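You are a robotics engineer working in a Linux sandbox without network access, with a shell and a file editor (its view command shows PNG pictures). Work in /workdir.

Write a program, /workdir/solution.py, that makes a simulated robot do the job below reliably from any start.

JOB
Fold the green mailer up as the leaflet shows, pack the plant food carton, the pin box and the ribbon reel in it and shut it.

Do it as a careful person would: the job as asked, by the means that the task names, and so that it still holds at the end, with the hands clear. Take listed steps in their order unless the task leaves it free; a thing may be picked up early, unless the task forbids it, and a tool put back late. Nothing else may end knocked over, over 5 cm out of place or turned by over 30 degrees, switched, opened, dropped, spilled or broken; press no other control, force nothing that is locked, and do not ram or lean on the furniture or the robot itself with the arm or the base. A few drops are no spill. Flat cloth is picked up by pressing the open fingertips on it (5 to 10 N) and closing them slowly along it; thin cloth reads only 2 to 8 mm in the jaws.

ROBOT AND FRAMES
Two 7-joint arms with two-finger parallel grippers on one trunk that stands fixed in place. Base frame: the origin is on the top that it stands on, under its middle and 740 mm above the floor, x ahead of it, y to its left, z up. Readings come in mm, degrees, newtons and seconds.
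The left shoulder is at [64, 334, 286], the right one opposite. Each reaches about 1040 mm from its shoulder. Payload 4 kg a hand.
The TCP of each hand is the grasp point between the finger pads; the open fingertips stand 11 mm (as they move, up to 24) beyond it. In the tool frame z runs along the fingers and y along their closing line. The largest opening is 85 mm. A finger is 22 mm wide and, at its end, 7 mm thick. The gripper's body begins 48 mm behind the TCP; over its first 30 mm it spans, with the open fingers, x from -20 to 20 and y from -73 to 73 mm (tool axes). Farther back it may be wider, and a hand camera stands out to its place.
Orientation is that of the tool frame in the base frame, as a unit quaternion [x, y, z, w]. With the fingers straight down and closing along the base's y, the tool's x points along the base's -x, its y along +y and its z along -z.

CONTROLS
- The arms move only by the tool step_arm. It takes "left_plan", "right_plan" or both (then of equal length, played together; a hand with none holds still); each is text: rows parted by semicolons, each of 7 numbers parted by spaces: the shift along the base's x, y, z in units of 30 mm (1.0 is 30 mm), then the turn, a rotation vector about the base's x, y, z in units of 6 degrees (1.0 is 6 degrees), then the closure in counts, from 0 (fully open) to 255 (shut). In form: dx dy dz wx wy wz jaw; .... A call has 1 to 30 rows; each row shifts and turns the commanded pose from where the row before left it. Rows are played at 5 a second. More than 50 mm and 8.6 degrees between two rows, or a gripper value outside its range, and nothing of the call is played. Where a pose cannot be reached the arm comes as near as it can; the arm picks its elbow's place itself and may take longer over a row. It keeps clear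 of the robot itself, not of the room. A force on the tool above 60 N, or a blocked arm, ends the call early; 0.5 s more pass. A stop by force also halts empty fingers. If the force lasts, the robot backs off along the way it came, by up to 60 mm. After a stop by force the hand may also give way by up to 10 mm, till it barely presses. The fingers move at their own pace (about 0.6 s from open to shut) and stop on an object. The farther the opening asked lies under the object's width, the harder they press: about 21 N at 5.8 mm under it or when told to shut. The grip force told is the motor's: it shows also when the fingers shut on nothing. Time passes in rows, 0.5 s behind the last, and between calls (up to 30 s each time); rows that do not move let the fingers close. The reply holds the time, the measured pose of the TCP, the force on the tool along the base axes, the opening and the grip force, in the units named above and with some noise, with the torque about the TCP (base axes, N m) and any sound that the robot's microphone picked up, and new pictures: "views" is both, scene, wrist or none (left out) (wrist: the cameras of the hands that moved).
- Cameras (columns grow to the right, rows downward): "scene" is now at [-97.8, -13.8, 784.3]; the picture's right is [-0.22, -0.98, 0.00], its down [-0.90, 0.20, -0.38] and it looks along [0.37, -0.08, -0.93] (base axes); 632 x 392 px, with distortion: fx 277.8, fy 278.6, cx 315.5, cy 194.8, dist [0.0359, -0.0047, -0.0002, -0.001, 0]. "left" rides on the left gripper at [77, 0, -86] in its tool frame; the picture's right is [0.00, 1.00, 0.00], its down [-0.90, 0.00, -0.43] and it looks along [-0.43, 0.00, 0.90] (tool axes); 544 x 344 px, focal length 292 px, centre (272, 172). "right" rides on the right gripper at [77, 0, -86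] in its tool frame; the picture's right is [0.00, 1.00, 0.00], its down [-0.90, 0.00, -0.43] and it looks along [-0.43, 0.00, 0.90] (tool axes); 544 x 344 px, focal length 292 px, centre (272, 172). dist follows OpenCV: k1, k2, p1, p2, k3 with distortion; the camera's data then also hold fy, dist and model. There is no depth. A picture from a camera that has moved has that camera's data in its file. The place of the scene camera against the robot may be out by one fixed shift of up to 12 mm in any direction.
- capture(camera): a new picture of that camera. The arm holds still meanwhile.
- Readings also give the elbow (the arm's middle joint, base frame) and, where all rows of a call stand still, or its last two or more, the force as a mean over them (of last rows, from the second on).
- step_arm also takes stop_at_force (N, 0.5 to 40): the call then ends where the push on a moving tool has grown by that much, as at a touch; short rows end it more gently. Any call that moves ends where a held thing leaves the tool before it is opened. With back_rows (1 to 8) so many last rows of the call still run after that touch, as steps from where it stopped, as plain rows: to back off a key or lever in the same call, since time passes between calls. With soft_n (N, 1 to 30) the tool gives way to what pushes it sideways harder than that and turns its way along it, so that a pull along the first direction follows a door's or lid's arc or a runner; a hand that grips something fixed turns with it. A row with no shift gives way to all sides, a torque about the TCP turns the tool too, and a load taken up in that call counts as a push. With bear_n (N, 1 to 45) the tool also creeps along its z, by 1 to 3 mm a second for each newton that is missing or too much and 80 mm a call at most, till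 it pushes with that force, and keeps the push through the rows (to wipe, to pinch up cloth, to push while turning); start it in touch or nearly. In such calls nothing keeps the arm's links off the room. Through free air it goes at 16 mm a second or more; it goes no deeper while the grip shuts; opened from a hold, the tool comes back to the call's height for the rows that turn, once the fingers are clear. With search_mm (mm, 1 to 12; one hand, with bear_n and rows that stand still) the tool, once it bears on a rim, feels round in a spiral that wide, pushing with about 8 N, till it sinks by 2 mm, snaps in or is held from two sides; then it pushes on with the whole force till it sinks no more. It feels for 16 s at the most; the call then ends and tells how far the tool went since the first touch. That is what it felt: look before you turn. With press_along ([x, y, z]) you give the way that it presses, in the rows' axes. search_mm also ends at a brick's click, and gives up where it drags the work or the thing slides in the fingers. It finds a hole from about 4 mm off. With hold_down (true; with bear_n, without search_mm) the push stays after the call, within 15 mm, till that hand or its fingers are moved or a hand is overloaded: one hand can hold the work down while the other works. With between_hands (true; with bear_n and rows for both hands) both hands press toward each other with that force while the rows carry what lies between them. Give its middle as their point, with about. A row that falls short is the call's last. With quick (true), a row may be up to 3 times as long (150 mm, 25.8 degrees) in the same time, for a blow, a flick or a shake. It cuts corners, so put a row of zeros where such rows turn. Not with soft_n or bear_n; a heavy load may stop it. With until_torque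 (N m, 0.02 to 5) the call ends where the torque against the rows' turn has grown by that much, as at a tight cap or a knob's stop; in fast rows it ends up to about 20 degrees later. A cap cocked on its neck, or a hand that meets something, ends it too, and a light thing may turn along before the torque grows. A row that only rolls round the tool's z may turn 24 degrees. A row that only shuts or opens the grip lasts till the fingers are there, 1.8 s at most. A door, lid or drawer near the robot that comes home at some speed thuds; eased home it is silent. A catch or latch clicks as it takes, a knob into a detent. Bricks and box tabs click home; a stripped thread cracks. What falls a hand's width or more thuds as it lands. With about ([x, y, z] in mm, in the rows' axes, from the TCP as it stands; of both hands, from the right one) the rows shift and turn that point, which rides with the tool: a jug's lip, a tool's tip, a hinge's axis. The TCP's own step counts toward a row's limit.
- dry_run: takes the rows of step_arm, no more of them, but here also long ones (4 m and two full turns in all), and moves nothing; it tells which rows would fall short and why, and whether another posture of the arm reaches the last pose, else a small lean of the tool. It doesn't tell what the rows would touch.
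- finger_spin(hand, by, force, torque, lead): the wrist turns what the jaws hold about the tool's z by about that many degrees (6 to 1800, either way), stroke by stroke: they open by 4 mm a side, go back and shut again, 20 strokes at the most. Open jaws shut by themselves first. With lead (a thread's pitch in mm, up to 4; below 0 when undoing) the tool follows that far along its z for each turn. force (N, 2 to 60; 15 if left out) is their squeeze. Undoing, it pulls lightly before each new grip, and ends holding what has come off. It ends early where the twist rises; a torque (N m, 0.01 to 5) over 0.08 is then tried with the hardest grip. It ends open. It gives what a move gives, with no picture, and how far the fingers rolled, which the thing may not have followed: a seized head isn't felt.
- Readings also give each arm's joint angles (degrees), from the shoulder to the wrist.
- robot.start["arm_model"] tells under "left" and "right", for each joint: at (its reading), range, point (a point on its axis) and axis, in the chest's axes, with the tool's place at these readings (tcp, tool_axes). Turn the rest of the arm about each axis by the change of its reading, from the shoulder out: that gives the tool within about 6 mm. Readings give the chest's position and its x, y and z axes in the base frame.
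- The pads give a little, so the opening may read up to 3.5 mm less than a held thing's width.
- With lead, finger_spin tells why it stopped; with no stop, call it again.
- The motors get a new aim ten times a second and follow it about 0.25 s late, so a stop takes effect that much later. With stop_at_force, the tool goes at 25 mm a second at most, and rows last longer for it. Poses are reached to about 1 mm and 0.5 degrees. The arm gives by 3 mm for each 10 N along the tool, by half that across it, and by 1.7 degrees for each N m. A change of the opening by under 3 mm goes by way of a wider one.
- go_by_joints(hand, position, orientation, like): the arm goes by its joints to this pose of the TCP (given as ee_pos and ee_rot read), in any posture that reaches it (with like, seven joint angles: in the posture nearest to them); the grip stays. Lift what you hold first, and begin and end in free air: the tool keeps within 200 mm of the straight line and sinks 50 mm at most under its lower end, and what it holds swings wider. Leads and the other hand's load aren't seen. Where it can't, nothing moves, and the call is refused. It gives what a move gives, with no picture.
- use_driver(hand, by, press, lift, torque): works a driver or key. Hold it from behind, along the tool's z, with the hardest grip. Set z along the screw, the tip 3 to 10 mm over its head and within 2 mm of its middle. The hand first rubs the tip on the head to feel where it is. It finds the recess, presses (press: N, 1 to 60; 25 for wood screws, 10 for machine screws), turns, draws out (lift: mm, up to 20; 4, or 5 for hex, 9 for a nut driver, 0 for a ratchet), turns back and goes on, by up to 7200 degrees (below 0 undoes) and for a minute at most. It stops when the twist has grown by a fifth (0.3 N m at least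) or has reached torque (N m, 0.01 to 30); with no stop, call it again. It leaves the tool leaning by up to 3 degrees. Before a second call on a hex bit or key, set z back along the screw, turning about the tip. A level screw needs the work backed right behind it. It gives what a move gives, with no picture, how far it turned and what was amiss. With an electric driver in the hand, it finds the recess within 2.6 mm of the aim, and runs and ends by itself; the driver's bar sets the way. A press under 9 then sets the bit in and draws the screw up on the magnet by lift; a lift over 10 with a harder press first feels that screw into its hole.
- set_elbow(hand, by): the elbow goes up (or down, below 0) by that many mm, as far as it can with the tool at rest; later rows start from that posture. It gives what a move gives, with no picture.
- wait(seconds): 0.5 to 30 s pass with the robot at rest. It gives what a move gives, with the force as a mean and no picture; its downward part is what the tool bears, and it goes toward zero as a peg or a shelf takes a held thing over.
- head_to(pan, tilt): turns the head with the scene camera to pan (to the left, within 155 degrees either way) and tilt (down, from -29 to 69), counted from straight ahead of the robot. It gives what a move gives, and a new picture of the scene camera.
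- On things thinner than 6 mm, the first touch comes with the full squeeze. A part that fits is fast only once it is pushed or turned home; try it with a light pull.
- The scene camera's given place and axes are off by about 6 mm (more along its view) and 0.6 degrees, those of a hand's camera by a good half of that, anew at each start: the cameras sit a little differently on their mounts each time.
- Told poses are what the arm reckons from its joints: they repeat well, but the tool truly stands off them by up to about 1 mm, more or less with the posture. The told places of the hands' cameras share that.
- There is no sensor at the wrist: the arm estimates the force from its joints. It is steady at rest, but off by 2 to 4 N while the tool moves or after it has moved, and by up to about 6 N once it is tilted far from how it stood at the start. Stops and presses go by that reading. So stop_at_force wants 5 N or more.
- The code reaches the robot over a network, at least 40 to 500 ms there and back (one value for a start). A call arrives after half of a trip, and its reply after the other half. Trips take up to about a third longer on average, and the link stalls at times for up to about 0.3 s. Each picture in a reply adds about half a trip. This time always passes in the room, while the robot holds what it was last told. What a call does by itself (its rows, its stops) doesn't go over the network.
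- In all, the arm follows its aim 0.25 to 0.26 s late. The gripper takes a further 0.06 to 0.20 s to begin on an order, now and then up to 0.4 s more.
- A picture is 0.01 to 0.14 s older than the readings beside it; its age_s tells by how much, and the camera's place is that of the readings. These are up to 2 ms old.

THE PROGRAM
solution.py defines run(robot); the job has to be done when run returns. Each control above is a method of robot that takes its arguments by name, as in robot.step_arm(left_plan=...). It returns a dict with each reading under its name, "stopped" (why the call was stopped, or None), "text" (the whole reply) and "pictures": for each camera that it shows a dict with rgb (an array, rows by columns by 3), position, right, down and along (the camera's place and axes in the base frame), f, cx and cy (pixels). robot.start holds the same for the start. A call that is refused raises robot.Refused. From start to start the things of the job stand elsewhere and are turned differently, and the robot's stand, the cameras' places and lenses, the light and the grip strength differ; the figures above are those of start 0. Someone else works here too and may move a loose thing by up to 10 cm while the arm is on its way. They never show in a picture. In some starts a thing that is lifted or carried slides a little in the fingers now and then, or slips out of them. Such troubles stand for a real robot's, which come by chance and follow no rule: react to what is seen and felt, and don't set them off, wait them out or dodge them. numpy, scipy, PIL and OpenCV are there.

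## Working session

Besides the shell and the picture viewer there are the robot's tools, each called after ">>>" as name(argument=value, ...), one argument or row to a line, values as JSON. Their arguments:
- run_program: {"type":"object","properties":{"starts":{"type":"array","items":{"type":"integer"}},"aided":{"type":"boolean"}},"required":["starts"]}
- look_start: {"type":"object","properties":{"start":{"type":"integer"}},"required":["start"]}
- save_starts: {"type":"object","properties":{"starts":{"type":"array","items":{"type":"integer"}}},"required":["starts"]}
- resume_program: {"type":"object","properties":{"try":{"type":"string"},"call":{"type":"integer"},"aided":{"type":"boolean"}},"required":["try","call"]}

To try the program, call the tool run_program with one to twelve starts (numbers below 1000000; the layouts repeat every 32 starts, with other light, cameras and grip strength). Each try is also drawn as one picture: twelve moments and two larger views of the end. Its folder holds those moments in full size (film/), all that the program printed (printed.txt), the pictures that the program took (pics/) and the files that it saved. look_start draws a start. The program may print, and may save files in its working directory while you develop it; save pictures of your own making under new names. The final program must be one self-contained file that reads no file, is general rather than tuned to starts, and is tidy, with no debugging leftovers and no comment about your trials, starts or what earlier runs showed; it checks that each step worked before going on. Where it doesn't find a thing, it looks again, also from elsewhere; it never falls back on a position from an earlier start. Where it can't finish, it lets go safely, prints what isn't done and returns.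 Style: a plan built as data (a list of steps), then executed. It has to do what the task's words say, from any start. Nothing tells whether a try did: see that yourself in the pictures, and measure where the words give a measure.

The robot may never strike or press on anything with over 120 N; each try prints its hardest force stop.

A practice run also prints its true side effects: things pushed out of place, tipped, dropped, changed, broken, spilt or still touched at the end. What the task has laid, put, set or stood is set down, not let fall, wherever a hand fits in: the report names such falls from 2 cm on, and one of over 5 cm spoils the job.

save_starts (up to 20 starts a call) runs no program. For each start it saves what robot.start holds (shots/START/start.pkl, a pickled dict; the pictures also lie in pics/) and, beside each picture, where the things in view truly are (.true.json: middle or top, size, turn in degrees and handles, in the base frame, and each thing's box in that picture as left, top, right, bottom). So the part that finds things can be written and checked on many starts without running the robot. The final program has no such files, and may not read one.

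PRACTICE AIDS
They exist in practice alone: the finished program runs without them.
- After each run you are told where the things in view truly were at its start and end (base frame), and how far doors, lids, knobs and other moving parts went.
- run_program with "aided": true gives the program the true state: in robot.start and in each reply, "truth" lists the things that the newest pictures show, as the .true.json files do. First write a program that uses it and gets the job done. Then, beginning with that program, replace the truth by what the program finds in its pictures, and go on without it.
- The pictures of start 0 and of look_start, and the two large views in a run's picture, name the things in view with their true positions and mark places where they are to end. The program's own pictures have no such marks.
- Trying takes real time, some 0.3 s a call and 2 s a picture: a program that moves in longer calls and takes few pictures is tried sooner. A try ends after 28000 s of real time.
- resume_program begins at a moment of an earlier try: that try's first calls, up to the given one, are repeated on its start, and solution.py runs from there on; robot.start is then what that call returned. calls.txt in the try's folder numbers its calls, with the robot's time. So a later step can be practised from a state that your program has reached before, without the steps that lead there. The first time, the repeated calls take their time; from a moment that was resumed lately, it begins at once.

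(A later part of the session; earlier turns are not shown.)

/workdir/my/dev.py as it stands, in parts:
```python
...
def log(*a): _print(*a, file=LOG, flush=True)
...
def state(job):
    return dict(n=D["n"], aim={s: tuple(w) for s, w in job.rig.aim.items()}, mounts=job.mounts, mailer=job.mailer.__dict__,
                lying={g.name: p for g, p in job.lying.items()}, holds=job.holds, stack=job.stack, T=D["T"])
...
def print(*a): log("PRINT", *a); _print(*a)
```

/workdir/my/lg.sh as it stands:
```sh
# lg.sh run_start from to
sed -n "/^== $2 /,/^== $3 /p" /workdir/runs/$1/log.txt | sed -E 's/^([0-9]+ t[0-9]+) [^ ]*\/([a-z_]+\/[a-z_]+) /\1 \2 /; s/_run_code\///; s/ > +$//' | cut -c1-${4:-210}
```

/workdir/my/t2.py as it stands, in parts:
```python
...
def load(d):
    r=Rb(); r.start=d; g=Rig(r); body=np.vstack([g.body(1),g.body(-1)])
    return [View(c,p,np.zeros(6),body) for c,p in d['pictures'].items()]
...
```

```bash
cd /workdir && sh my/lg.sh 049_start6 16 17 200 | head -24; echo; sh my/lg.sh 049_start19 12 14 200 | head -70
```

```text
== 16 pack the plant food carton (call 327, cpu 20)
328 t669 keep_hold/let_go | l (91,-25,100) F(-2,1,-3) w30
329 t671 travel/fly | l (135,-45,215) F(-1,2,0) w85
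  FIT 0.82 (241,30,90) err[-1.7, -0.2, 0.5] LWT=83/78 LIW=96/101
333 t677 travel/fly | r (-481,-164,369) F(1,-1,-1) w85
334 DRY every row is in reach
335 t681 travel/fly | l (275,-111,113) F(0,1,-1) w78
  GOOD plant food carton None (342,292,60)
337 t685 travel/fly | l (419,-172,370) F(-1,1,1) w85
338 t686 close_in/find
  GOOD plant food carton (341,291,61) (342,292,60)
341 DRY every row is in reach
342 t691 travel/fly | l (277,-112,113) F(-3,1,-1) w78
  GOOD plant food carton None (342,292,60)
344 t695 travel/fly | l (419,-172,370) F(-1,1,0) w85
345 t696 close_in/find
  GOOD plant food carton (341,291,61) (342,292,60)
348 DRY every row is in reach
349 t702 travel/fly | l (277,-112,114) F(-3,2,1) w78
  GOOD plant food carton None (342,292,60)
351 t705 travel/fly | l (418,-172,371) F(-2,0,-1) w85
352 t707 close_in/find
  GOOD plant food carton (341,291,61) (342,292,60)
355 DRY every row is in reach

== 12 fold the back wall up (call 141, cpu 9)
142 t239 travel/fly | r (-23,1,111) F(0,1,-1) w50
143 t244 keep_hold/take_hold | r (-24,0,17) F(-1,1,0) w50
144 t245 keep_hold/take_hold | r (-23,0,4) F(-3,4,16) w51
145 t246 keep_hold/press | r (-23,0,4) F(-4,5,29) w52
146 t247 keep_hold/press | r (-23,0,4) F(-3,6,37) w52
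147 t249 travel/fly | l (91,143,94) F(0,0,0) w0 | (r F(-3,6,37))
148 t251 raise_back_wall | l (91,132,19) F(0,6,1) w0 | (r F(-3,5,36))
149 t255 raise_back_wall | l (90,47,70) F(2,2,9) w0 | (r F(-2,5,36)) >  @gre=310,-138,2,89,0 BW=85  
  FIT 0.99 (309,-140,89) err[-1.3, -2.0, 0.1] LBE=90/93 RIW=33/27
153 t258 raise_back_wall | (l F(2,2,8)) | r (-90,1,90) F(0,2,-3) w30
154 t262 raise_back_wall/take_hold | (l F(2,1,8)) | r (-91,26,10) F(0,0,1) w30
155 t265 raise_back_wall/take_hold | (l F(2,0,8)) | r (-89,26,5) F(2,1,3) w3
156 t267 raise_back_wall | l (191,20,137) F(0,0,0) w0 >  LBE=87  
157 t268 raise_back_wall/press | r (-90,25,5) F(1,1,15) w3
158 t269 raise_back_wall/press | r (-90,25,5) F(0,-1,29) w3
159 t270 travel/fly | l (135,-45,215) F(2,-1,-1) w85 | (r F(0,-1,28))
  FIT 0.94 (308,-140,90) err[-1.6, -1.2, -0.2] 
== 13 roll the first side wall in (call 162, cpu 10)
163 t272 travel/fly | l (246,8,104) F(-1,0,0) w0 | (r F(0,0,28))
164 t276 fold_side | l (95,8,83) F(-1,-1,3) w76 | (r F(0,-1,29)) >  LWT=10 LIW=58 LOW=88 LBE=89  
165 t277 fold_side | l (70,7,70) F(3,-1,1) w59 | (r F(-1,-1,28)) >  LWT=13 LIW=77 LOW=90 LBE=91  
166 t278 fold_side | l (70,7,47) F(0,0,1) w57 | (r F(0,0,29)) >  LIW=106 LWT=11  
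167 t280 fold_side | l (88,7,25) F(1,-1,7) w15 | (r F(0,0,28)) >  [90.4 45.7 126.1 tabX 78.4 z 8.0]  
168 t282 fold_side | l (91,7,25) F(4,0,1) w10 | (r F(-1,0,28)) >  [90.4 56.6 122.5 tabX 86.3 z 6.3]  
169 t285 fold_side | l (91,7,15) F(11,2,30) w10 | (r F(-1,0,28)) >  [90.3 66.5 113.4 tabX 86.6 z 5.3]  
170 t288 fold_side | l (91,-23,101) F(1,-1,1) w30 | (r F(-1,0,28)) >  LIW=71 LWT=35 LFE=88 LOW=51  
171 t289 travel/fly | l (136,-46,216) F(1,0,1) w85 | (r F(-1,0,29))
  FIT 0.95 (309,-140,90) err[-0.1, -1.4, 0.1] LFE=92/88 LWT=40/35 LIW=67/71
175 t291 travel/fly | l (152,8,113) F(0,-1,0) w59 | (r F(0,0,28))
176 t293 fold_side | l (70,8,69) F(4,-1,3) w59 | (r F(0,0,27)) >  LOW=90 LFE=91  
177 t294 fold_side | l (69,8,46) F(1,-1,0) w57 | (r F(-1,0,29)) >  LIW=80 LWT=38  
178 t296 fold_side | l (89,8,22) F(0,-2,0) w13 | (r F(-1,0,28)) >  [90.3 53.3 121.7 tabX 81.6 z 6.9]  
179 t297 fold_side | l (91,9,24) F(4,-1,0) w9 | (r F(-1,0,29)) >  [90.4 58.2 121.3 tabX 86.6 z 6.1]  
180 t300 fold_side | l (91,8,16) F(12,2,32) w9 | (r F(-1,0,28)) >  [90.3 61.4 118.3 tabX 86.7 z 5.8]  
181 t303 fold_side | l (89,-22,100) F(1,0,0) w30 | (r F(-1,0,28)) >  LIW=71 LWT=36 LFE=88 LOW=52  
182 t305 travel/fly | l (135,-45,215) F(1,0,0) w85 | (r F(-1,1,30))
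  FIT 0.95 (309,-140,90) err[-0.3, -0.2, 0.1] LFE=92/88 LWT=40/36 LIW=67/71 RBE=91/89
186 t307 travel/fly | l (151,8,113) F(0,0,0) w58 | (r F(-1,0,28))
187 t308 fold_side | l (70,8,69) F(4,2,2) w59 | (r F(-1,1,28)) >  LOW=90  
188 t310 fold_side | l (69,7,47) F(3,-1,3) w57 | (r F(-1,1,28)) >  LIW=78 LWT=38 LFE=90  
189 t312 fold_side | l (89,9,21) F(0,-1,1) w14 >  [90.3 54.4 120.4 tabX 81.3 z 6.8] stopped in row 7 (left hand): the held thing left the tool; the commanded pose is now the measured one 
190 t313 fold_side/after_stop | l (89,8,22) F(0,0,0) w14 | r (-90,27,5) F(-4,3,27) w3 >  [90.3 54.2 121.3 tabX 82.2 z 6.7]  
191 t314 fold_side | l (91,8,25) F(3,0,-3) w9 | (r F(-6,3,27)) >  [90.4 59.3 120.3 tabX 86.7 z 6.0]  
192 t317 fold_side | l (91,7,14) F(12,1,27) w10 | (r F(-5,2,27)) >  [90.0 72.7 107.4 tabX 86.6 z 4.6]  
193 t321 fold_side | l (90,-22,100) F(-1,0,0) w30 | (r F(-4,2,27)) >  LIW=71 LWT=40 LFE=88 LOW=52  
194 t322 travel/fly | l (136,-45,215) F(1,0,0) w85 | (r F(-4,3,28))
  FIT 0.93 (309,-140,90) err[-0.2, -1.2, 0.1] LFE=92/88 RBE=91/89
198 t324 travel/fly | l (151,8,113) F(0,0,1) w58 | (r F(-2,2,26))
199 t326 fold_side | l (70,8,69) F(5,1,2) w59 | (r F(-2,1,28)) >  LOW=90  
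200 t327 fold_side | l (70,7,46) F(2,-2,1) w58 | (r F(-2,1,26)) >  LIW=77 LWT=42 LOW=88 LFE=90  
201 t329 fold_side | l (90,7,21) F(-1,0,-2) w14 | (r F(-3,1,27)) >  [90.1 58.8 117.2 tabX 82.5 z 6.3]  
202 t331 fold_side | l (91,7,24) F(2,0,-3) w9 | (r F(-3,2,27)) >  [90.4 59.6 120.0 tabX 86.7 z 6.0]  
203 t334 fold_side | l (91,7,18) F(14,1,36) w9 | (r F(-2,2,26)) >  [90.3 65.0 114.9 tabX 86.7 z 5.4]  
204 t337 fold_side | l (90,-23,100) F(1,0,-1) w30 | (r F(-2,1,28)) >  LIW=71 LWT=40 LFE=88 LOW=52  
205 t338 travel/fly | l (135,-45,215) F(0,0,0) w85 | (r F(-2,2,27))
  FIT 0.95 (309,-140,90) err[-0.3, -0.9, 0.1] LFE=92/88 RBE=91/89
FAILED 13 roll the first side wall in
209 t340 give_up/recover | l (135,-46,218) F(0,-1,0) w85 | (r F(-2,1,27))
210 t342 give_up/recover | l (135,-46,221) F(1,1,0) w85 | (r F(-2,1,27))
211 t344 give_up/let_go | r (-90,2,89) F(-1,-1,-3) w30 >  @gre=309,-138,2,90,0 RBE=87 BW=41  
212 t348 travel/fly | l (590,-102,370) F(0,0,0) w85 | r (-310,-101,370) F(1,0,-1) w85
PRINT Not done: roll the first side wall in
```

```bash
cd /workdir && for s in 0 1 3 4 6 7 9 17 29 19; do echo "--- $s: $(grep -oE '(FW|BW)=[0-9]+ ' runs/049_start$s/log.txt | head -0) $(sed -n '1,/^== 13 /p' runs/049_start$s/log.txt | grep -v FIT | grep -oE ' FW=[0-9]+' | tail -1) $(sed -n '1,/^== 13 /p' runs/049_start$s/log.txt | grep -v FIT| grep -oE ' BW=[0-9]+' | tail -1)"; sh my/lg.sh 049_start$s 13 16 220 | grep tabX | sed -E 's/^[0-9]+ t[0-9]+ [a-z_\/]+ //; s/\| \([lr] F[^)]*\)\)//' | cut -c1-130; done
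```

```text
--- 0:   FW=87  BW=84
| l (87,7,23) F(-2,-1,2) w17  >  [90.4 42.4 127.9 tabX 77.0 z 8.5]  
| l (90,8,24) F(1,-1,-4) w10  >  [90.4 55.7 122.6 tabX 85.4 z 6.4]  
| l (91,6,13) F(10,2,25) w10  >  [90.0 80.1 100.0 tabX 86.4 z 3.7]  {'heard': 'click, click'}
| l (89,-23,100) F(2,0,0) w30  >  [89.7 79.2 100.1 tabX 85.5 z 3.9]  
| l (135,-45,215) F(0,0,-2) w85  >  [89.7 79.2 100.1 tabX 85.5 z 3.9]  
| r (-89,7,22) F(2,0,-1) w14 >  [90.3 51.2 122.6 tabX 80.4 z 7.2] stopped in row 7 (right hand): the held thing left the tool; the
| l (89,-5,44) F(-2,-2,9) w10 | r (-89,7,22) F(3,-1,0) w14 >  [90.4 51.5 122.6 tabX 80.7 z 7.1]  
 | r (-91,8,24) F(-1,-1,-1) w10 >  [90.4 57.5 121.5 tabX 86.1 z 6.2]  
 | r (-90,7,12) F(-6,0,33) w10 >  [89.7 80.3 100.0 tabX 86.7 z 3.7]  {'heard': 'click, click'}
 | r (-90,-22,101) F(0,2,-1) w30 >  [89.7 79.5 99.8 tabX 85.5 z 3.8]  
| r (-136,-45,215) F(2,1,-1) w85 >  [89.7 79.5 99.8 tabX 85.5 z 3.8]  
--- 1:   FW=87  BW=84
| l (88,8,22) F(-5,0,0) w15  >  [90.4 47.9 124.9 tabX 79.4 z 7.6]  
| l (90,8,24) F(-3,1,0) w10  >  [90.4 55.9 122.5 tabX 85.5 z 6.4]  
| l (91,7,12) F(7,3,24) w10  >  [89.8 80.4 99.9 tabX 86.7 z 3.7]  {'heard': 'click, click'}
| l (90,-23,100) F(-1,0,-1) w30  >  [89.7 79.2 100.1 tabX 85.5 z 3.9]  
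| l (136,-44,216) F(-3,1,0) w85  >  [89.7 79.2 100.1 tabX 85.5 z 3.9]  
 | r (-88,8,22) F(3,0,0) w14 >  [90.4 50.2 123.3 tabX 80.1 z 7.3]  
 | r (-90,8,25) F(-2,0,-1) w10 >  [90.4 58.2 121.0 tabX 86.3 z 6.1]  
 | r (-90,7,12) F(-6,0,30) w10 >  [89.8 80.5 99.8 tabX 86.7 z 3.7]  {'heard': 'click, click'}
 | r (-89,-22,101) F(1,-1,-1) w30 >  [89.6 79.5 99.8 tabX 85.5 z 3.8]  
 | r (-135,-45,216) F(-1,0,0) w85 >  [89.6 79.5 99.8 tabX 85.5 z 3.8]  
--- 3:   FW=86  BW=85
| l (88,7,23) F(-3,-1,4) w16  >  [90.4 45.0 126.6 tabX 78.3 z 8.1]  
| l (91,8,25) F(0,-1,-2) w10  >  [90.4 58.0 121.2 tabX 86.3 z 6.2]  
| l (91,6,12) F(7,3,26) w9  >  [89.7 80.7 99.6 tabX 86.7 z 3.7]  {'heard': 'click, click'}
| l (90,-23,101) F(1,-1,-1) w30  >  [89.7 79.5 99.8 tabX 85.5 z 3.8]  
| l (135,-45,215) F(-1,1,0) w85  >  [89.7 79.5 99.8 tabX 85.5 z 3.8]  
 | r (-88,8,22) F(2,2,2) w15 >  [90.4 48.5 124.3 tabX 79.4 z 7.6]  
 | r (-90,8,25) F(-4,1,-1) w10 >  [90.4 57.8 121.5 tabX 86.4 z 6.2]  
 | r (-91,7,12) F(-8,1,31) w10 >  [89.7 80.1 100.2 tabX 86.7 z 3.7]  {'heard': 'click, click'}
 | r (-90,-22,100) F(-2,2,0) w30 >  [89.7 79.3 100.0 tabX 85.5 z 3.8]  
 | r (-136,-45,215) F(0,0,-1) w85 >  [89.7 79.3 100.0 tabX 85.5 z 3.8]  
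--- 4:   FW=87  BW=85
| l (88,7,25) F(-2,1,9) w15  >  [90.4 45.9 126.0 tabX 78.5 z 7.9]  
| l (91,7,25) F(-3,1,0) w10  >  [90.4 56.0 122.9 tabX 86.1 z 6.4]  
| l (91,6,13) F(8,2,29) w10  >  [90.0 74.2 106.0 tabX 86.7 z 4.4]  
 | r (-89,7,22) F(4,2,0) w16 >  [90.4 53.3 121.8 tabX 81.7 z 6.9]  
 | r (-90,7,25) F(1,1,-5) w9 >  [90.4 58.2 121.3 tabX 86.6 z 6.1]  
 | r (-91,7,13) F(-4,2,35) w10 >  [89.8 79.0 101.3 tabX 86.7 z 3.9]  
 | r (-90,-22,100) F(0,1,-3) w30 >  [89.8 72.2 106.9 tabX 85.5 z 4.7]  
 | r (-135,-46,216) F(1,0,-2) w85 >  [89.8 71.9 106.9 tabX 85.1 z 4.7]  
 | r (-88,-25,102) F(3,1,-2) w0 >  [89.8 71.5 107.6 tabX 85.5 z 4.8]  
 | r (-87,-26,76) F(0,2,19) w0 >  [90.0 80.1 99.3 tabX 85.6 z 3.7]  {'heard': 'click, click'}
 | r (-88,-25,103) F(1,1,-2) w0 >  [89.6 80.0 99.3 tabX 85.5 z 3.8]  
 | r (-135,-45,215) F(3,-1,-1) w85 >  [89.6 80.0 99.3 tabX 85.5 z 3.8]  
--- 6:   FW=86  BW=88
| l (87,8,23) F(-5,2,2) w17  >  [90.4 42.9 127.5 tabX 77.0 z 8.5]  
| l (90,8,24) F(-1,1,-2) w10  >  [90.4 56.2 122.0 tabX 85.2 z 6.4]  
| l (91,6,12) F(8,3,25) w10  >  [89.9 81.3 98.2 tabX 85.7 z 3.6]  {'heard': 'click, click'}
| l (90,-22,100) F(-1,1,-1) w30  >  [89.6 81.0 98.4 tabX 85.6 z 3.7]  
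| l (136,-45,215) F(-2,2,1) w85  >  [89.6 81.0 98.4 tabX 85.6 z 3.7]  
 | r (-87,8,23) F(3,0,3) w15 >  [90.4 47.2 124.8 tabX 78.6 z 7.8]  
 | r (-89,8,25) F(0,-2,0) w11 >  [90.4 55.5 122.1 tabX 84.5 z 6.5]  
| r (-90,6,12) F(-2,-1,2) w10 >  [89.7 81.0 99.3 tabX 86.7 z 3.6] stopped in row 12 (right hand): the held thing left the tool; th
| l (90,-6,44) F(-1,0,0) w10 | r (-90,6,12) F(-1,-1,3) w10 >  [89.7 81.4 98.9 tabX 86.6 z 3.6] stopped in row 1 (right hand): the 
| l (90,-6,44) F(-1,1,0) w10 | r (-90,6,12) F(-2,-1,3) w10 >  [89.6 83.1 97.2 tabX 86.6 z 3.4] stopped in row 1 (right hand): the 
| l (90,-6,44) F(0,2,0) w10 | r (-90,6,12) F(-1,-1,3) w10 >  [89.6 84.1 96.2 tabX 86.6 z 3.3] stopped in row 1 (right hand): the h
| l (90,-6,44) F(1,0,8) w10 | r (-90,7,11) F(-5,-1,33) w9 >  [89.7 85.2 95.1 tabX 86.6 z 3.1]  
 | r (-90,-22,100) F(-1,0,-2) w30 >  [89.6 84.6 94.8 tabX 85.5 z 3.2]  
| r (-135,-45,214) F(0,0,-1) w85 >  [89.6 84.6 94.8 tabX 85.5 z 3.2]  
--- 7:   FW=87  BW=83
| l (89,7,22) F(-2,-1,6) w10  >  [90.5 52.8 125.0 tabX 85.0 z 6.7]  
| l (90,8,24) F(-3,-1,-4) w9  >  [90.4 58.2 121.3 tabX 86.6 z 6.1]  
| l (90,7,14) F(5,2,29) w9  >  [90.1 69.7 110.4 tabX 86.7 z 4.9]  
| l (89,8,21) F(-3,0,2) w13  >  [90.3 56.9 120.1 tabX 83.8 z 6.4]  
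| l (89,8,23) F(-6,0,1) w9  >  [90.4 59.6 120.0 tabX 86.7 z 6.0]  
| l (89,7,13) F(2,3,28) w9  >  [89.7 80.9 99.4 tabX 86.7 z 3.6]  {'heard': 'click, click'}
| l (90,-22,100) F(-2,-1,0) w30  >  [89.6 80.0 99.3 tabX 85.5 z 3.8]  
| l (135,-45,215) F(-1,-1,0) w85  >  [89.6 80.0 99.3 tabX 85.5 z 3.8]  
 | r (-87,7,22) F(4,1,5) w14 >  [90.4 50.2 123.9 tabX 80.8 z 7.3]  
 | r (-90,8,25) F(0,1,3) w10 >  [90.4 58.2 121.2 tabX 86.5 z 6.1]  
 | r (-90,6,12) F(-3,4,32) w10 >  [89.7 80.6 99.7 tabX 86.7 z 3.7]  {'heard': 'click, click'}
 | r (-90,-22,101) F(-1,1,2) w30 >  [89.6 79.7 99.6 tabX 85.5 z 3.8]  
 | r (-135,-45,216) F(-1,1,0) w85 >  [89.6 79.7 99.6 tabX 85.5 z 3.8]  
--- 9:   FW=86  BW=84
| l (89,7,22) F(-1,1,0) w19 >  [90.1 47.4 123.3 tabX 77.0 z 8.1] stopped in row 7 (left hand): the held thing left the tool; the c
| l (89,8,22) F(-1,0,2) w14 | r (-89,26,5) F(1,0,29) w3 >  [90.4 49.4 124.1 tabX 80.1 z 7.4]  
| l (91,8,24) F(2,0,-3) w9  >  [90.4 57.9 121.6 tabX 86.6 z 6.2]  
| l (91,7,14) F(9,3,28) w10  >  [90.3 65.8 114.1 tabX 86.7 z 5.3]  
| l (88,8,22) F(-2,0,3) w12  >  [90.4 54.0 121.9 tabX 82.6 z 6.7]  
| l (90,8,24) F(-1,-1,0) w9  >  [90.4 59.0 120.5 tabX 86.6 z 6.1]  
| l (90,7,15) F(7,2,31) w9  >  [90.2 65.2 114.7 tabX 86.7 z 5.4]  
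| l (89,8,21) F(-2,0,0) w12  >  [90.4 54.7 121.4 tabX 82.8 z 6.6]  
| l (90,8,23) F(-2,0,-5) w9  >  [90.4 58.9 120.7 tabX 86.7 z 6.1]  
| l (90,7,14) F(7,2,26) w10  >  [89.9 74.5 105.7 tabX 86.7 z 4.4]  
| l (90,9,21) F(-1,1,-1) w14  >  [90.1 59.2 117.2 tabX 82.9 z 6.2]  
| l (90,8,25) F(-1,0,-5) w9  >  [90.3 60.3 119.3 tabX 86.6 z 5.9]  
| l (90,7,13) F(5,3,24) w10  >  [89.9 82.0 98.4 tabX 86.7 z 3.5]  {'heard': 'click, click'}
| l (90,-22,100) F(0,0,1) w30  >  [89.6 80.7 98.6 tabX 85.5 z 3.7]  
| l (135,-45,214) F(3,0,0) w85  >  [89.6 80.7 98.6 tabX 85.5 z 3.7]  
| r (-89,8,22) F(4,0,1) w14 >  [90.3 52.3 121.5 tabX 80.3 z 7.1] stopped in row 7 (right hand): the held thing left the tool; the 
| l (89,-6,44) F(-1,-2,7) w10 | r (-89,8,22) F(4,0,2) w14 >  [90.4 52.3 122.2 tabX 81.1 z 7.0]  
 | r (-91,8,25) F(1,0,0) w9 >  [90.4 58.1 121.4 tabX 86.6 z 6.2]  
 | r (-90,8,13) F(-3,1,32) w10 >  [89.7 80.0 100.3 tabX 86.7 z 3.8]  
| r (-90,-22,101) F(1,0,1) w30 >  [89.6 79.1 100.2 tabX 85.5 z 3.9]  {'heard': 'click, click'}
| r (-136,-45,215) F(2,-1,0) w85 >  [89.6 79.0 100.2 tabX 85.4 z 3.9]  
--- 17:   FW=87  BW=84
| l (90,7,23) F(0,2,6) w12  >  [90.5 51.0 125.4 tabX 83.4 z 7.0]  
| l (90,8,24) F(-1,-1,0) w10  >  [90.4 56.7 122.3 tabX 86.1 z 6.3]  
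| l (91,6,13) F(8,2,25) w10  >  [89.8 80.7 99.6 tabX 86.7 z 3.7]  {'heard': 'click, click'}
| l (90,-22,100) F(0,2,0) w30  >  [89.6 79.6 99.7 tabX 85.5 z 3.8]  
| l (135,-45,215) F(0,0,-2) w85  >  [89.6 79.6 99.7 tabX 85.5 z 3.8]  
| r (-90,8,21) F(1,-1,4) w11 >  [90.5 52.0 125.1 tabX 84.2 z 6.8]  
 | r (-91,8,25) F(-1,0,-1) w10 >  [90.4 58.2 121.1 tabX 86.4 z 6.1]  
 | r (-91,7,12) F(-6,0,31) w10 >  [89.9 80.4 99.9 tabX 86.7 z 3.7]  {'heard': 'click, click'}
 | r (-90,-21,100) F(0,1,1) w30 >  [89.7 79.4 99.9 tabX 85.5 z 3.8]  
 | r (-135,-44,215) F(0,0,1) w85 >  [89.7 79.4 99.9 tabX 85.5 z 3.8]  
--- 29:   FW=87  BW=87
| l (87,7,23) F(-4,4,5) w16  >  [90.4 43.7 127.3 tabX 77.7 z 8.3]  
| l (90,8,24) F(-4,2,0) w11  >  [90.4 54.6 123.1 tabX 84.7 z 6.6]  
| l (91,7,12) F(7,5,30) w9  >  [89.7 80.9 99.3 tabX 86.5 z 3.6]  {'heard': 'click, click'}
| l (90,-23,100) F(-2,2,3) w30  >  [89.7 79.9 99.4 tabX 85.5 z 3.8]  
| l (135,-46,216) F(2,1,1) w85  >  [89.7 79.9 99.4 tabX 85.5 z 3.8]  
 | r (-88,8,24) F(4,2,5) w13 >  [90.4 50.2 124.3 tabX 81.3 z 7.2]  
 | r (-90,7,25) F(-1,1,-1) w10 >  [90.4 56.9 121.4 tabX 85.3 z 6.3]  
 | r (-91,6,12) F(-7,2,31) w10 >  [89.7 80.5 99.6 tabX 86.4 z 3.7]  {'heard': 'click, click'}
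 | r (-90,-23,101) F(-1,2,0) w30 >  [89.6 80.3 99.1 tabX 85.6 z 3.7]  
 | r (-135,-46,215) F(0,2,0) w85 >  [89.6 80.2 99.1 tabX 85.5 z 3.8]  
--- 19:   FW=86  BW=85
| l (88,7,25) F(1,-1,7) w15  >  [90.4 45.7 126.1 tabX 78.4 z 8.0]  
| l (91,7,25) F(4,0,1) w10  >  [90.4 56.6 122.5 tabX 86.3 z 6.3]  
| l (91,7,15) F(11,2,30) w10  >  [90.3 66.5 113.4 tabX 86.6 z 5.3]  
| l (89,8,22) F(0,-2,0) w13  >  [90.3 53.3 121.7 tabX 81.6 z 6.9]  
| l (91,9,24) F(4,-1,0) w9  >  [90.4 58.2 121.3 tabX 86.6 z 6.1]  
| l (91,8,16) F(12,2,32) w9  >  [90.3 61.4 118.3 tabX 86.7 z 5.8]  
| l (89,9,21) F(0,-1,1) w14 >  [90.3 54.4 120.4 tabX 81.3 z 6.8] stopped in row 7 (left hand): the held thing left the tool; the c
| l (89,8,22) F(0,0,0) w14 | r (-90,27,5) F(-4,3,27) w3 >  [90.3 54.2 121.3 tabX 82.2 z 6.7]  
| l (91,8,25) F(3,0,-3) w9  >  [90.4 59.3 120.3 tabX 86.7 z 6.0]  
| l (91,7,14) F(12,1,27) w10  >  [90.0 72.7 107.4 tabX 86.6 z 4.6]  
| l (90,7,21) F(-1,0,-2) w14  >  [90.1 58.8 117.2 tabX 82.5 z 6.3]  
| l (91,7,24) F(2,0,-3) w9  >  [90.4 59.6 120.0 tabX 86.7 z 6.0]  
| l (91,7,18) F(14,1,36) w9  >  [90.3 65.0 114.9 tabX 86.7 z 5.4]  
```

```bash
cd /workdir && cat > /tmp/g.py <<'EOF'
import pickle,re,numpy as np
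for s in (0,1,3,4,6,7,9,17,29,19):
    d=pickle.load(open(f'/workdir/runs/049_start{s}/state.pkl','rb')); A=dict(d['arm'])
    mx=max(max(r.get('left_gripper_force',0),r.get('right_gripper_force',0)) for r in A.values())
    print('---',s,'max grip',mx)
    L=[l for l in open(f'/workdir/runs/049_start{s}/log.txt') if 'tabX' in l]
    for l in L:
        n=int(l.split()[0]); m=re.findall(r'\| ([lr]) \((-?\d+),(-?\d+),(-?\d+)\)',l)
        for h,x,y,z in m:
            if 5<=int(y)<=9 and int(z)<26 and float(re.search(r'tabX ([\d.]+)',l)[1])>84.3:
                h='left' if h=='l' else 'right'; r=A[n]
                print('  ',n,h,z,'w',r[h+'_grip_width'],'g',r[h+'_gripper_force'],'F',r[h+'_wrist_force'],'T',r[h+'_torque'],re.search(r'\[.*?\]',l)[0],'CLICK'*('click' in l))
EOF
python3 /tmp/g.py
```

```text
--- 0 max grip 21.5
   181 left 24 w 10.1 g 9.7 F [0.7, 0.6, -3.5] T [-0.08, -0.06, 0.04] [90.4 55.7 122.6 tabX 85.4 z 6.4] 
   182 left 13 w 9.5 g 8.1 F [-1.8, 10.5, 25.3] T [0.01, -0.48, -0.05] [90.0 80.1 100.0 tabX 86.4 z 3.7] CLICK
   212 right 24 w 9.5 g 8.2 F [0.7, -1.2, -1.4] T [0.06, -0.19, -0.06] [90.4 57.5 121.5 tabX 86.1 z 6.2] 
   213 right 12 w 9.5 g 7.4 F [-0.1, -5.9, 32.6] T [-0.23, -0.38, 0.11] [89.7 80.3 100.0 tabX 86.7 z 3.7] CLICK
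--- 1 max grip 22.4
   180 left 24 w 10.0 g 8.7 F [-0.6, -3.4, 0.1] T [0.59, -0.07, 0.05] [90.4 55.9 122.5 tabX 85.5 z 6.4] 
   181 left 12 w 9.6 g 8.0 F [-2.6, 7.3, 24.0] T [0.32, -0.36, 0.15] [89.8 80.4 99.9 tabX 86.7 z 3.7] CLICK
   210 right 25 w 9.6 g 8.6 F [-0.4, -2.4, -0.7] T [-0.46, -0.12, -0.1] [90.4 58.2 121.0 tabX 86.3 z 6.1] 
   211 right 12 w 9.6 g 9.1 F [-0.1, -6.2, 30.1] T [-0.55, -0.28, 0.09] [89.8 80.5 99.8 tabX 86.7 z 3.7] CLICK
--- 3 max grip 27.4
   189 left 25 w 9.7 g 7.5 F [1.2, 0.2, -2.3] T [0.05, 0.32, -0.17] [90.4 58.0 121.2 tabX 86.3 z 6.2] 
   190 left 12 w 9.2 g 7.8 F [-3.0, 7.4, 25.6] T [0.42, -0.48, -0.33] [89.7 80.7 99.6 tabX 86.7 z 3.7] CLICK
   219 right 25 w 9.7 g 10.4 F [-0.8, -4.2, -1.0] T [0.31, -0.07, -0.45] [90.4 57.8 121.5 tabX 86.4 z 6.2] 
   220 right 12 w 9.7 g 10.6 F [-0.5, -8.5, 31.2] T [0.19, -0.66, -0.01] [89.7 80.1 100.2 tabX 86.7 z 3.7] CLICK
--- 4 max grip 35.1
   200 left 25 w 9.5 g 13.0 F [-1.5, -2.7, 0.5] T [0.14, -0.17, -0.05] [90.4 56.0 122.9 tabX 86.1 z 6.4] 
   201 left 13 w 9.5 g 12.7 F [-1.8, 8.0, 28.8] T [0.15, -0.05, 0.0] [90.0 74.2 106.0 tabX 86.7 z 4.4] 
   241 right 25 w 9.2 g 15.2 F [-1.3, 1.4, -4.7] T [-0.2, -0.18, -0.05] [90.4 58.2 121.3 tabX 86.6 z 6.1] 
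   242 right 13 w 9.5 g 16.7 F [-1.9, -4.5, 34.7] T [-0.3, -0.31, 0.24] [89.8 79.0 101.3 tabX 86.7 z 3.9] 
--- 6 max grip 25.5
   287 left 24 w 10.5 g 7.3 F [-0.7, -0.7, -1.8] T [0.05, 0.13, -0.09] [90.4 56.2 122.0 tabX 85.2 z 6.4] 
   288 left 12 w 10.1 g 7.7 F [-2.9, 7.9, 24.7] T [0.1, -0.24, -0.22] [89.9 81.3 98.2 tabX 85.7 z 3.6] CLICK
   317 right 25 w 10.7 g 7.2 F [2.0, -0.4, -0.3] T [-0.22, 0.1, 0.16] [90.4 55.5 122.1 tabX 84.5 z 6.5] 
   318 right 12 w 9.7 g 5.0 F [1.1, -1.6, 2.0] T [0.06, -0.28, 0.19] [89.7 81.0 99.3 tabX 86.7 z 3.6] CLICK
   319 right 12 w 9.7 g 5.5 F [1.5, -1.0, 2.6] T [-0.05, -0.32, 0.15] [89.7 81.4 98.9 tabX 86.6 z 3.6] 
   320 right 12 w 9.7 g 5.4 F [0.6, -1.6, 2.7] T [-0.11, -0.48, 0.03] [89.6 83.1 97.2 tabX 86.6 z 3.4] 
   321 right 12 w 9.7 g 5.0 F [1.1, -0.5, 2.9] T [-0.17, -0.39, 0.15] [89.6 84.1 96.2 tabX 86.6 z 3.3] 
   322 right 11 w 9.2 g 5.5 F [0.8, -5.1, 33.2] T [-0.16, -0.98, 0.32] [89.7 85.2 95.1 tabX 86.6 z 3.1] 
--- 7 max grip 35.3
   206 left 22 w 10.4 g 20.6 F [1.3, -2.2, 5.6] T [0.5, 0.03, -0.26] [90.5 52.8 125.0 tabX 85.0 z 6.7] 
   207 left 24 w 9.2 g 15.9 F [1.3, -2.7, -3.5] T [0.48, 0.16, -0.2] [90.4 58.2 121.3 tabX 86.6 z 6.1] 
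   208 left 14 w 9.2 g 16.5 F [-1.7, 4.9, 29.3] T [0.45, -0.03, -0.22] [90.1 69.7 110.4 tabX 86.7 z 4.9] 
   218 left 23 w 9.2 g 8.7 F [0.3, -6.0, 1.2] T [0.39, -0.14, -0.16] [90.4 59.6 120.0 tabX 86.7 z 6.0] 
   219 left 13 w 9.2 g 8.8 F [-2.5, 2.5, 28.2] T [0.46, -0.38, -0.26] [89.7 80.9 99.4 tabX 86.7 z 3.6] CLICK
   248 right 25 w 9.6 g 9.3 F [-0.6, 0.0, 3.0] T [0.07, -0.19, 0.09] [90.4 58.2 121.2 tabX 86.5 z 6.1] 
   249 right 12 w 9.6 g 10.2 F [-4.0, -3.4, 32.3] T [-0.06, -1.22, 0.14] [89.7 80.6 99.7 tabX 86.7 z 3.7] CLICK
--- 9 max grip 34.4
   177 left 24 w 9.2 g 14.2 F [-0.1, 2.5, -3.2] T [0.21, -0.21, 0.04] [90.4 57.9 121.6 tabX 86.6 z 6.2] 
   178 left 14 w 9.6 g 14.7 F [-2.8, 9.3, 27.7] T [0.34, -0.22, 0.22] [90.3 65.8 114.1 tabX 86.7 z 5.3] 
   188 left 24 w 9.2 g 7.9 F [0.6, -0.7, -0.3] T [-0.07, -0.01, 0.0] [90.4 59.0 120.5 tabX 86.6 z 6.1] 
   189 left 15 w 9.2 g 20.4 F [-2.4, 7.5, 30.6] T [0.16, 0.26, 0.18] [90.2 65.2 114.7 tabX 86.7 z 5.4] 
   199 left 23 w 9.2 g 14.9 F [0.0, -2.1, -4.8] T [0.36, -0.13, 0.0] [90.4 58.9 120.7 tabX 86.7 z 6.1] 
   200 left 14 w 9.6 g 15.8 F [-1.8, 6.9, 26.1] T [0.09, 0.01, 0.12] [89.9 74.5 105.7 tabX 86.7 z 4.4] 
   210 left 25 w 9.2 g 22.3 F [0.4, -1.3, -4.6] T [0.16, -0.08, 0.06] [90.3 60.3 119.3 tabX 86.6 z 5.9] 
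   211 left 13 w 9.6 g 8.7 F [-3.4, 4.8, 23.5] T [0.26, -0.25, 0.06] [89.9 82.0 98.4 tabX 86.7 z 3.5] CLICK
   241 right 25 w 9.2 g 17.3 F [0.4, 1.4, 0.0] T [-0.59, 0.21, -0.05] [90.4 58.1 121.4 tabX 86.6 z 6.2] 
   242 right 13 w 9.6 g 18.2 F [-0.7, -2.7, 32.3] T [-0.72, 0.16, 0.17] [89.7 80.0 100.3 tabX 86.7 z 3.8] 
--- 17 max grip 29.3
   200 left 24 w 9.6 g 10.3 F [0.6, -1.5, 0.1] T [0.24, -0.11, 0.06] [90.4 56.7 122.3 tabX 86.1 z 6.3] 
   201 left 13 w 9.6 g 10.0 F [-2.3, 8.5, 25.3] T [0.33, -0.15, 0.2] [89.8 80.7 99.6 tabX 86.7 z 3.7] CLICK
   230 right 25 w 9.6 g 8.3 F [0.3, -1.0, -1.1] T [-0.28, -0.25, 0.14] [90.4 58.2 121.1 tabX 86.4 z 6.1] 
   231 right 12 w 9.6 g 9.4 F [-0.3, -6.3, 30.9] T [-0.39, -0.69, 0.45] [89.9 80.4 99.9 tabX 86.7 z 3.7] CLICK
--- 29 max grip 25.3
   238 left 24 w 10.7 g 8.6 F [-1.3, -4.1, -0.2] T [0.16, -0.32, 0.14] [90.4 54.6 123.1 tabX 84.7 z 6.6] 
   239 left 12 w 9.3 g 6.9 F [-5.7, 6.1, 30.1] T [0.32, -1.23, 0.06] [89.7 80.9 99.3 tabX 86.5 z 3.6] CLICK
   268 right 25 w 10.4 g 6.8 F [-0.8, -1.0, -0.6] T [-0.33, -0.09, -0.13] [90.4 56.9 121.4 tabX 85.3 z 6.3] 
   269 right 12 w 9.6 g 6.5 F [-1.8, -7.5, 30.7] T [-0.32, -0.69, 0.19] [89.7 80.5 99.6 tabX 86.4 z 3.7] CLICK
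--- 19 max grip 38.4
   168 left 25 w 9.6 g 13.6 F [0.4, 4.3, 1.1] T [-0.01, -0.27, 0.13] [90.4 56.6 122.5 tabX 86.3 z 6.3] 
   169 left 15 w 9.6 g 13.5 F [-2.3, 10.8, 29.8] T [0.21, -0.22, 0.09] [90.3 66.5 113.4 tabX 86.6 z 5.3] 
   179 left 24 w 9.3 g 20.8 F [1.4, 4.0, -0.5] T [0.31, 0.02, 0.15] [90.4 58.2 121.3 tabX 86.6 z 6.1] 
   180 left 16 w 9.3 g 21.6 F [-2.4, 12.2, 32.0] T [0.17, 0.28, 0.19] [90.3 61.4 118.3 tabX 86.7 z 5.8] 
   191 left 25 w 9.3 g 10.8 F [0.4, 3.0, -2.9] T [0.27, -0.15, -0.02] [90.4 59.3 120.3 tabX 86.7 z 6.0] 
   192 left 14 w 9.6 g 11.9 F [-1.4, 11.6, 26.6] T [0.12, -0.16, -0.05] [90.0 72.7 107.4 tabX 86.6 z 4.6] 
   202 left 24 w 9.3 g 24.0 F [0.4, 1.7, -2.9] T [0.53, -0.19, 0.14] [90.4 59.6 120.0 tabX 86.7 z 6.0] 
   203 left 18 w 9.3 g 24.2 F [-1.5, 13.8, 36.3] T [0.2, 0.41, 0.19] [90.3 65.0 114.9 tabX 86.7 z 5.4] 
```

```bash
cd /workdir; sh my/lg.sh 049_start21 13 14 230 | head -14; echo; sh my/lg.sh 049_start26 13 14 230 | head -8; echo; grep -B6 -A3 "passed its limit" runs/049_start21/log.txt | head -12 | cut -c1-220; ls runs/049_start26/film runs/049_start26/pics | head -30
```

```text
== 13 roll the first side wall in (call 192, cpu 14)
193 t395 travel/fly | l (246,8,104) F(0,0,2) w0 | (r F(-1,-1,30))
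194 t397 fold_side | l (246,9,30) F(-1,-1,4) w0 >  stopped in row 6 (left hand): the force on the tool passed its limit at 60 N (the readings are from after the stop); the commanded pose is now the measured one 
PRINT roll the first side wall in: stopped in row 6 (left hand): the force on the tool passed its limit at 60 N (the readings are from after the stop); the commanded pose is now the measured one
195 t400 recover | l (291,-27,128) F(1,0,0) w10
196 t402 travel/fly | l (134,-44,215) F(1,1,0) w85
  FIT 0.91 (293,-126,101) err[-2.1, -0.9, -0.6] RBE=95/89
200 t405 keep_hold/press | r (-90,25,5) F(-1,0,15) w3
201 t406 keep_hold/press | r (-90,25,5) F(-1,2,28) w3
202 t408 travel/fly | l (247,8,104) F(0,0,0) w0 | (r F(-1,2,29))
203 t411 fold_side | l (240,17,14) F(-1,-1,2) w0 >  stopped in row 8 (left hand): the arm was blocked (forearm on something outside); the commanded pose is now the measured one 
PRINT roll the first side wall in: stopped in row 8 (left hand): the arm was blocked (forearm on something outside); the commanded pose is now the measured one
204 t414 recover | l (291,-22,126) F(0,0,0) w10 >  @env=226,303,40,-51,0  
205 t417 travel/fly | l (134,-44,215) F(0,2,0) w85

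== 13 roll the first side wall in (call 184, cpu 14)
185 t348 travel/fly | l (246,8,104) F(2,0,1) w0 | (r F(-1,2,30))
186 t350 fold_side | l (245,9,29) F(0,0,2) w0 >  stopped in row 6 (left hand): the force on the tool passed its limit at 60 N (the readings are from after the stop); the commanded pose is now the measured one 
PRINT roll the first side wall in: stopped in row 6 (left hand): the force on the tool passed its limit at 60 N (the readings are from after the stop); the commanded pose is now the measured one
187 t353 recover | l (288,-13,121) F(2,1,0) w10 >  stopped in row 11 (left hand): the arm was blocked; the commanded pose is now the measured one 
188 t356 travel/fly | l (135,-46,215) F(2,0,1) w85
  FIT 0.90 (296,-122,101) err[-1.1, -0.4, -0.4] LBE=90/83 RBE=94/89
192 t357 keep_hold/press | r (-90,26,5) F(2,2,13) w3

31 t72 n_code/slide_blank/drag/travel/fly | l (69,154,53) F(1,1,2) w0 | r (-30,-27,52) F(1,-1,-1) w0 >   
32 t78 as_main/_run_code/slide_blank/drag | l (-9,211,7) F(3,-1,7) w0 | r (21,8,7) F(-3,-3,8) w0 >  @gre=219,-335,2,13,0  
33 t85 as_main/_run_code/slide_blank/drag | l (-90,225,46) F(-1,-1,2) w0 | r (71,96,47) F(0,-2,-1) w0 >  @gre=234,-295,2,33,0  
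34 t86 as_main/_run_code/slide_blank/drag | l (-89,224,68) F(-2,1,2) w0 | r (71,97,68) F(2,-1,-2) w0 >   
  FIT 0.93 (232,-294,393) err[-1.6, 0.9, 0.2] 
36 t89 n_code/slide_blank/drag/travel/fly | l (71,28,53) F(0,0,2) w0 | r (-71,-44,53) F(1,0,0) w0 >   
37 t92 as_main/_run_code/slide_blank/drag | l (67,48,7) F(1,1,3) w0 | r (-62,-41,7) F(0,-1,-1) w0 >  @gre=233,-289,2,36,0 stopped in row 12 (right hand): the force on the tool passed its limit at 60 N (the readings are f
PRINT slide the blank to the middle: stopped in row 12 (right hand): the force on the tool passed its limit at 60 N (the readings are from after the stop); the commanded pose is now the measured one
38 t96 n_module_as_main/_run_code/recover | l (115,17,130) F(1,2,0) w10 >   
39 t99 n_module_as_main/_run_code/recover | r (-13,-73,130) F(-1,0,-1) w10 >   
  FIT 0.92 (232,-288,396) err[-0.9, 1.4, -0.2] 
--
runs/049_start26/film:
00_0s.png
01_27s.png
02_58s.png
03_80s.png
04_122s.png
05_145s.png
06_196s.png
07_245s.png
08_290s.png
09_331s.png
10_356s.png
11_391s.png

runs/049_start26/pics:
000_left.json
000_left.png
000_right.json
000_right.png
000_scene.json
000_scene.png
001_scene.json
001_scene.png
005_scene.json
005_scene.png
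006_left.json
006_left.png
007_right.json
007_right.png
008_scene.json
```

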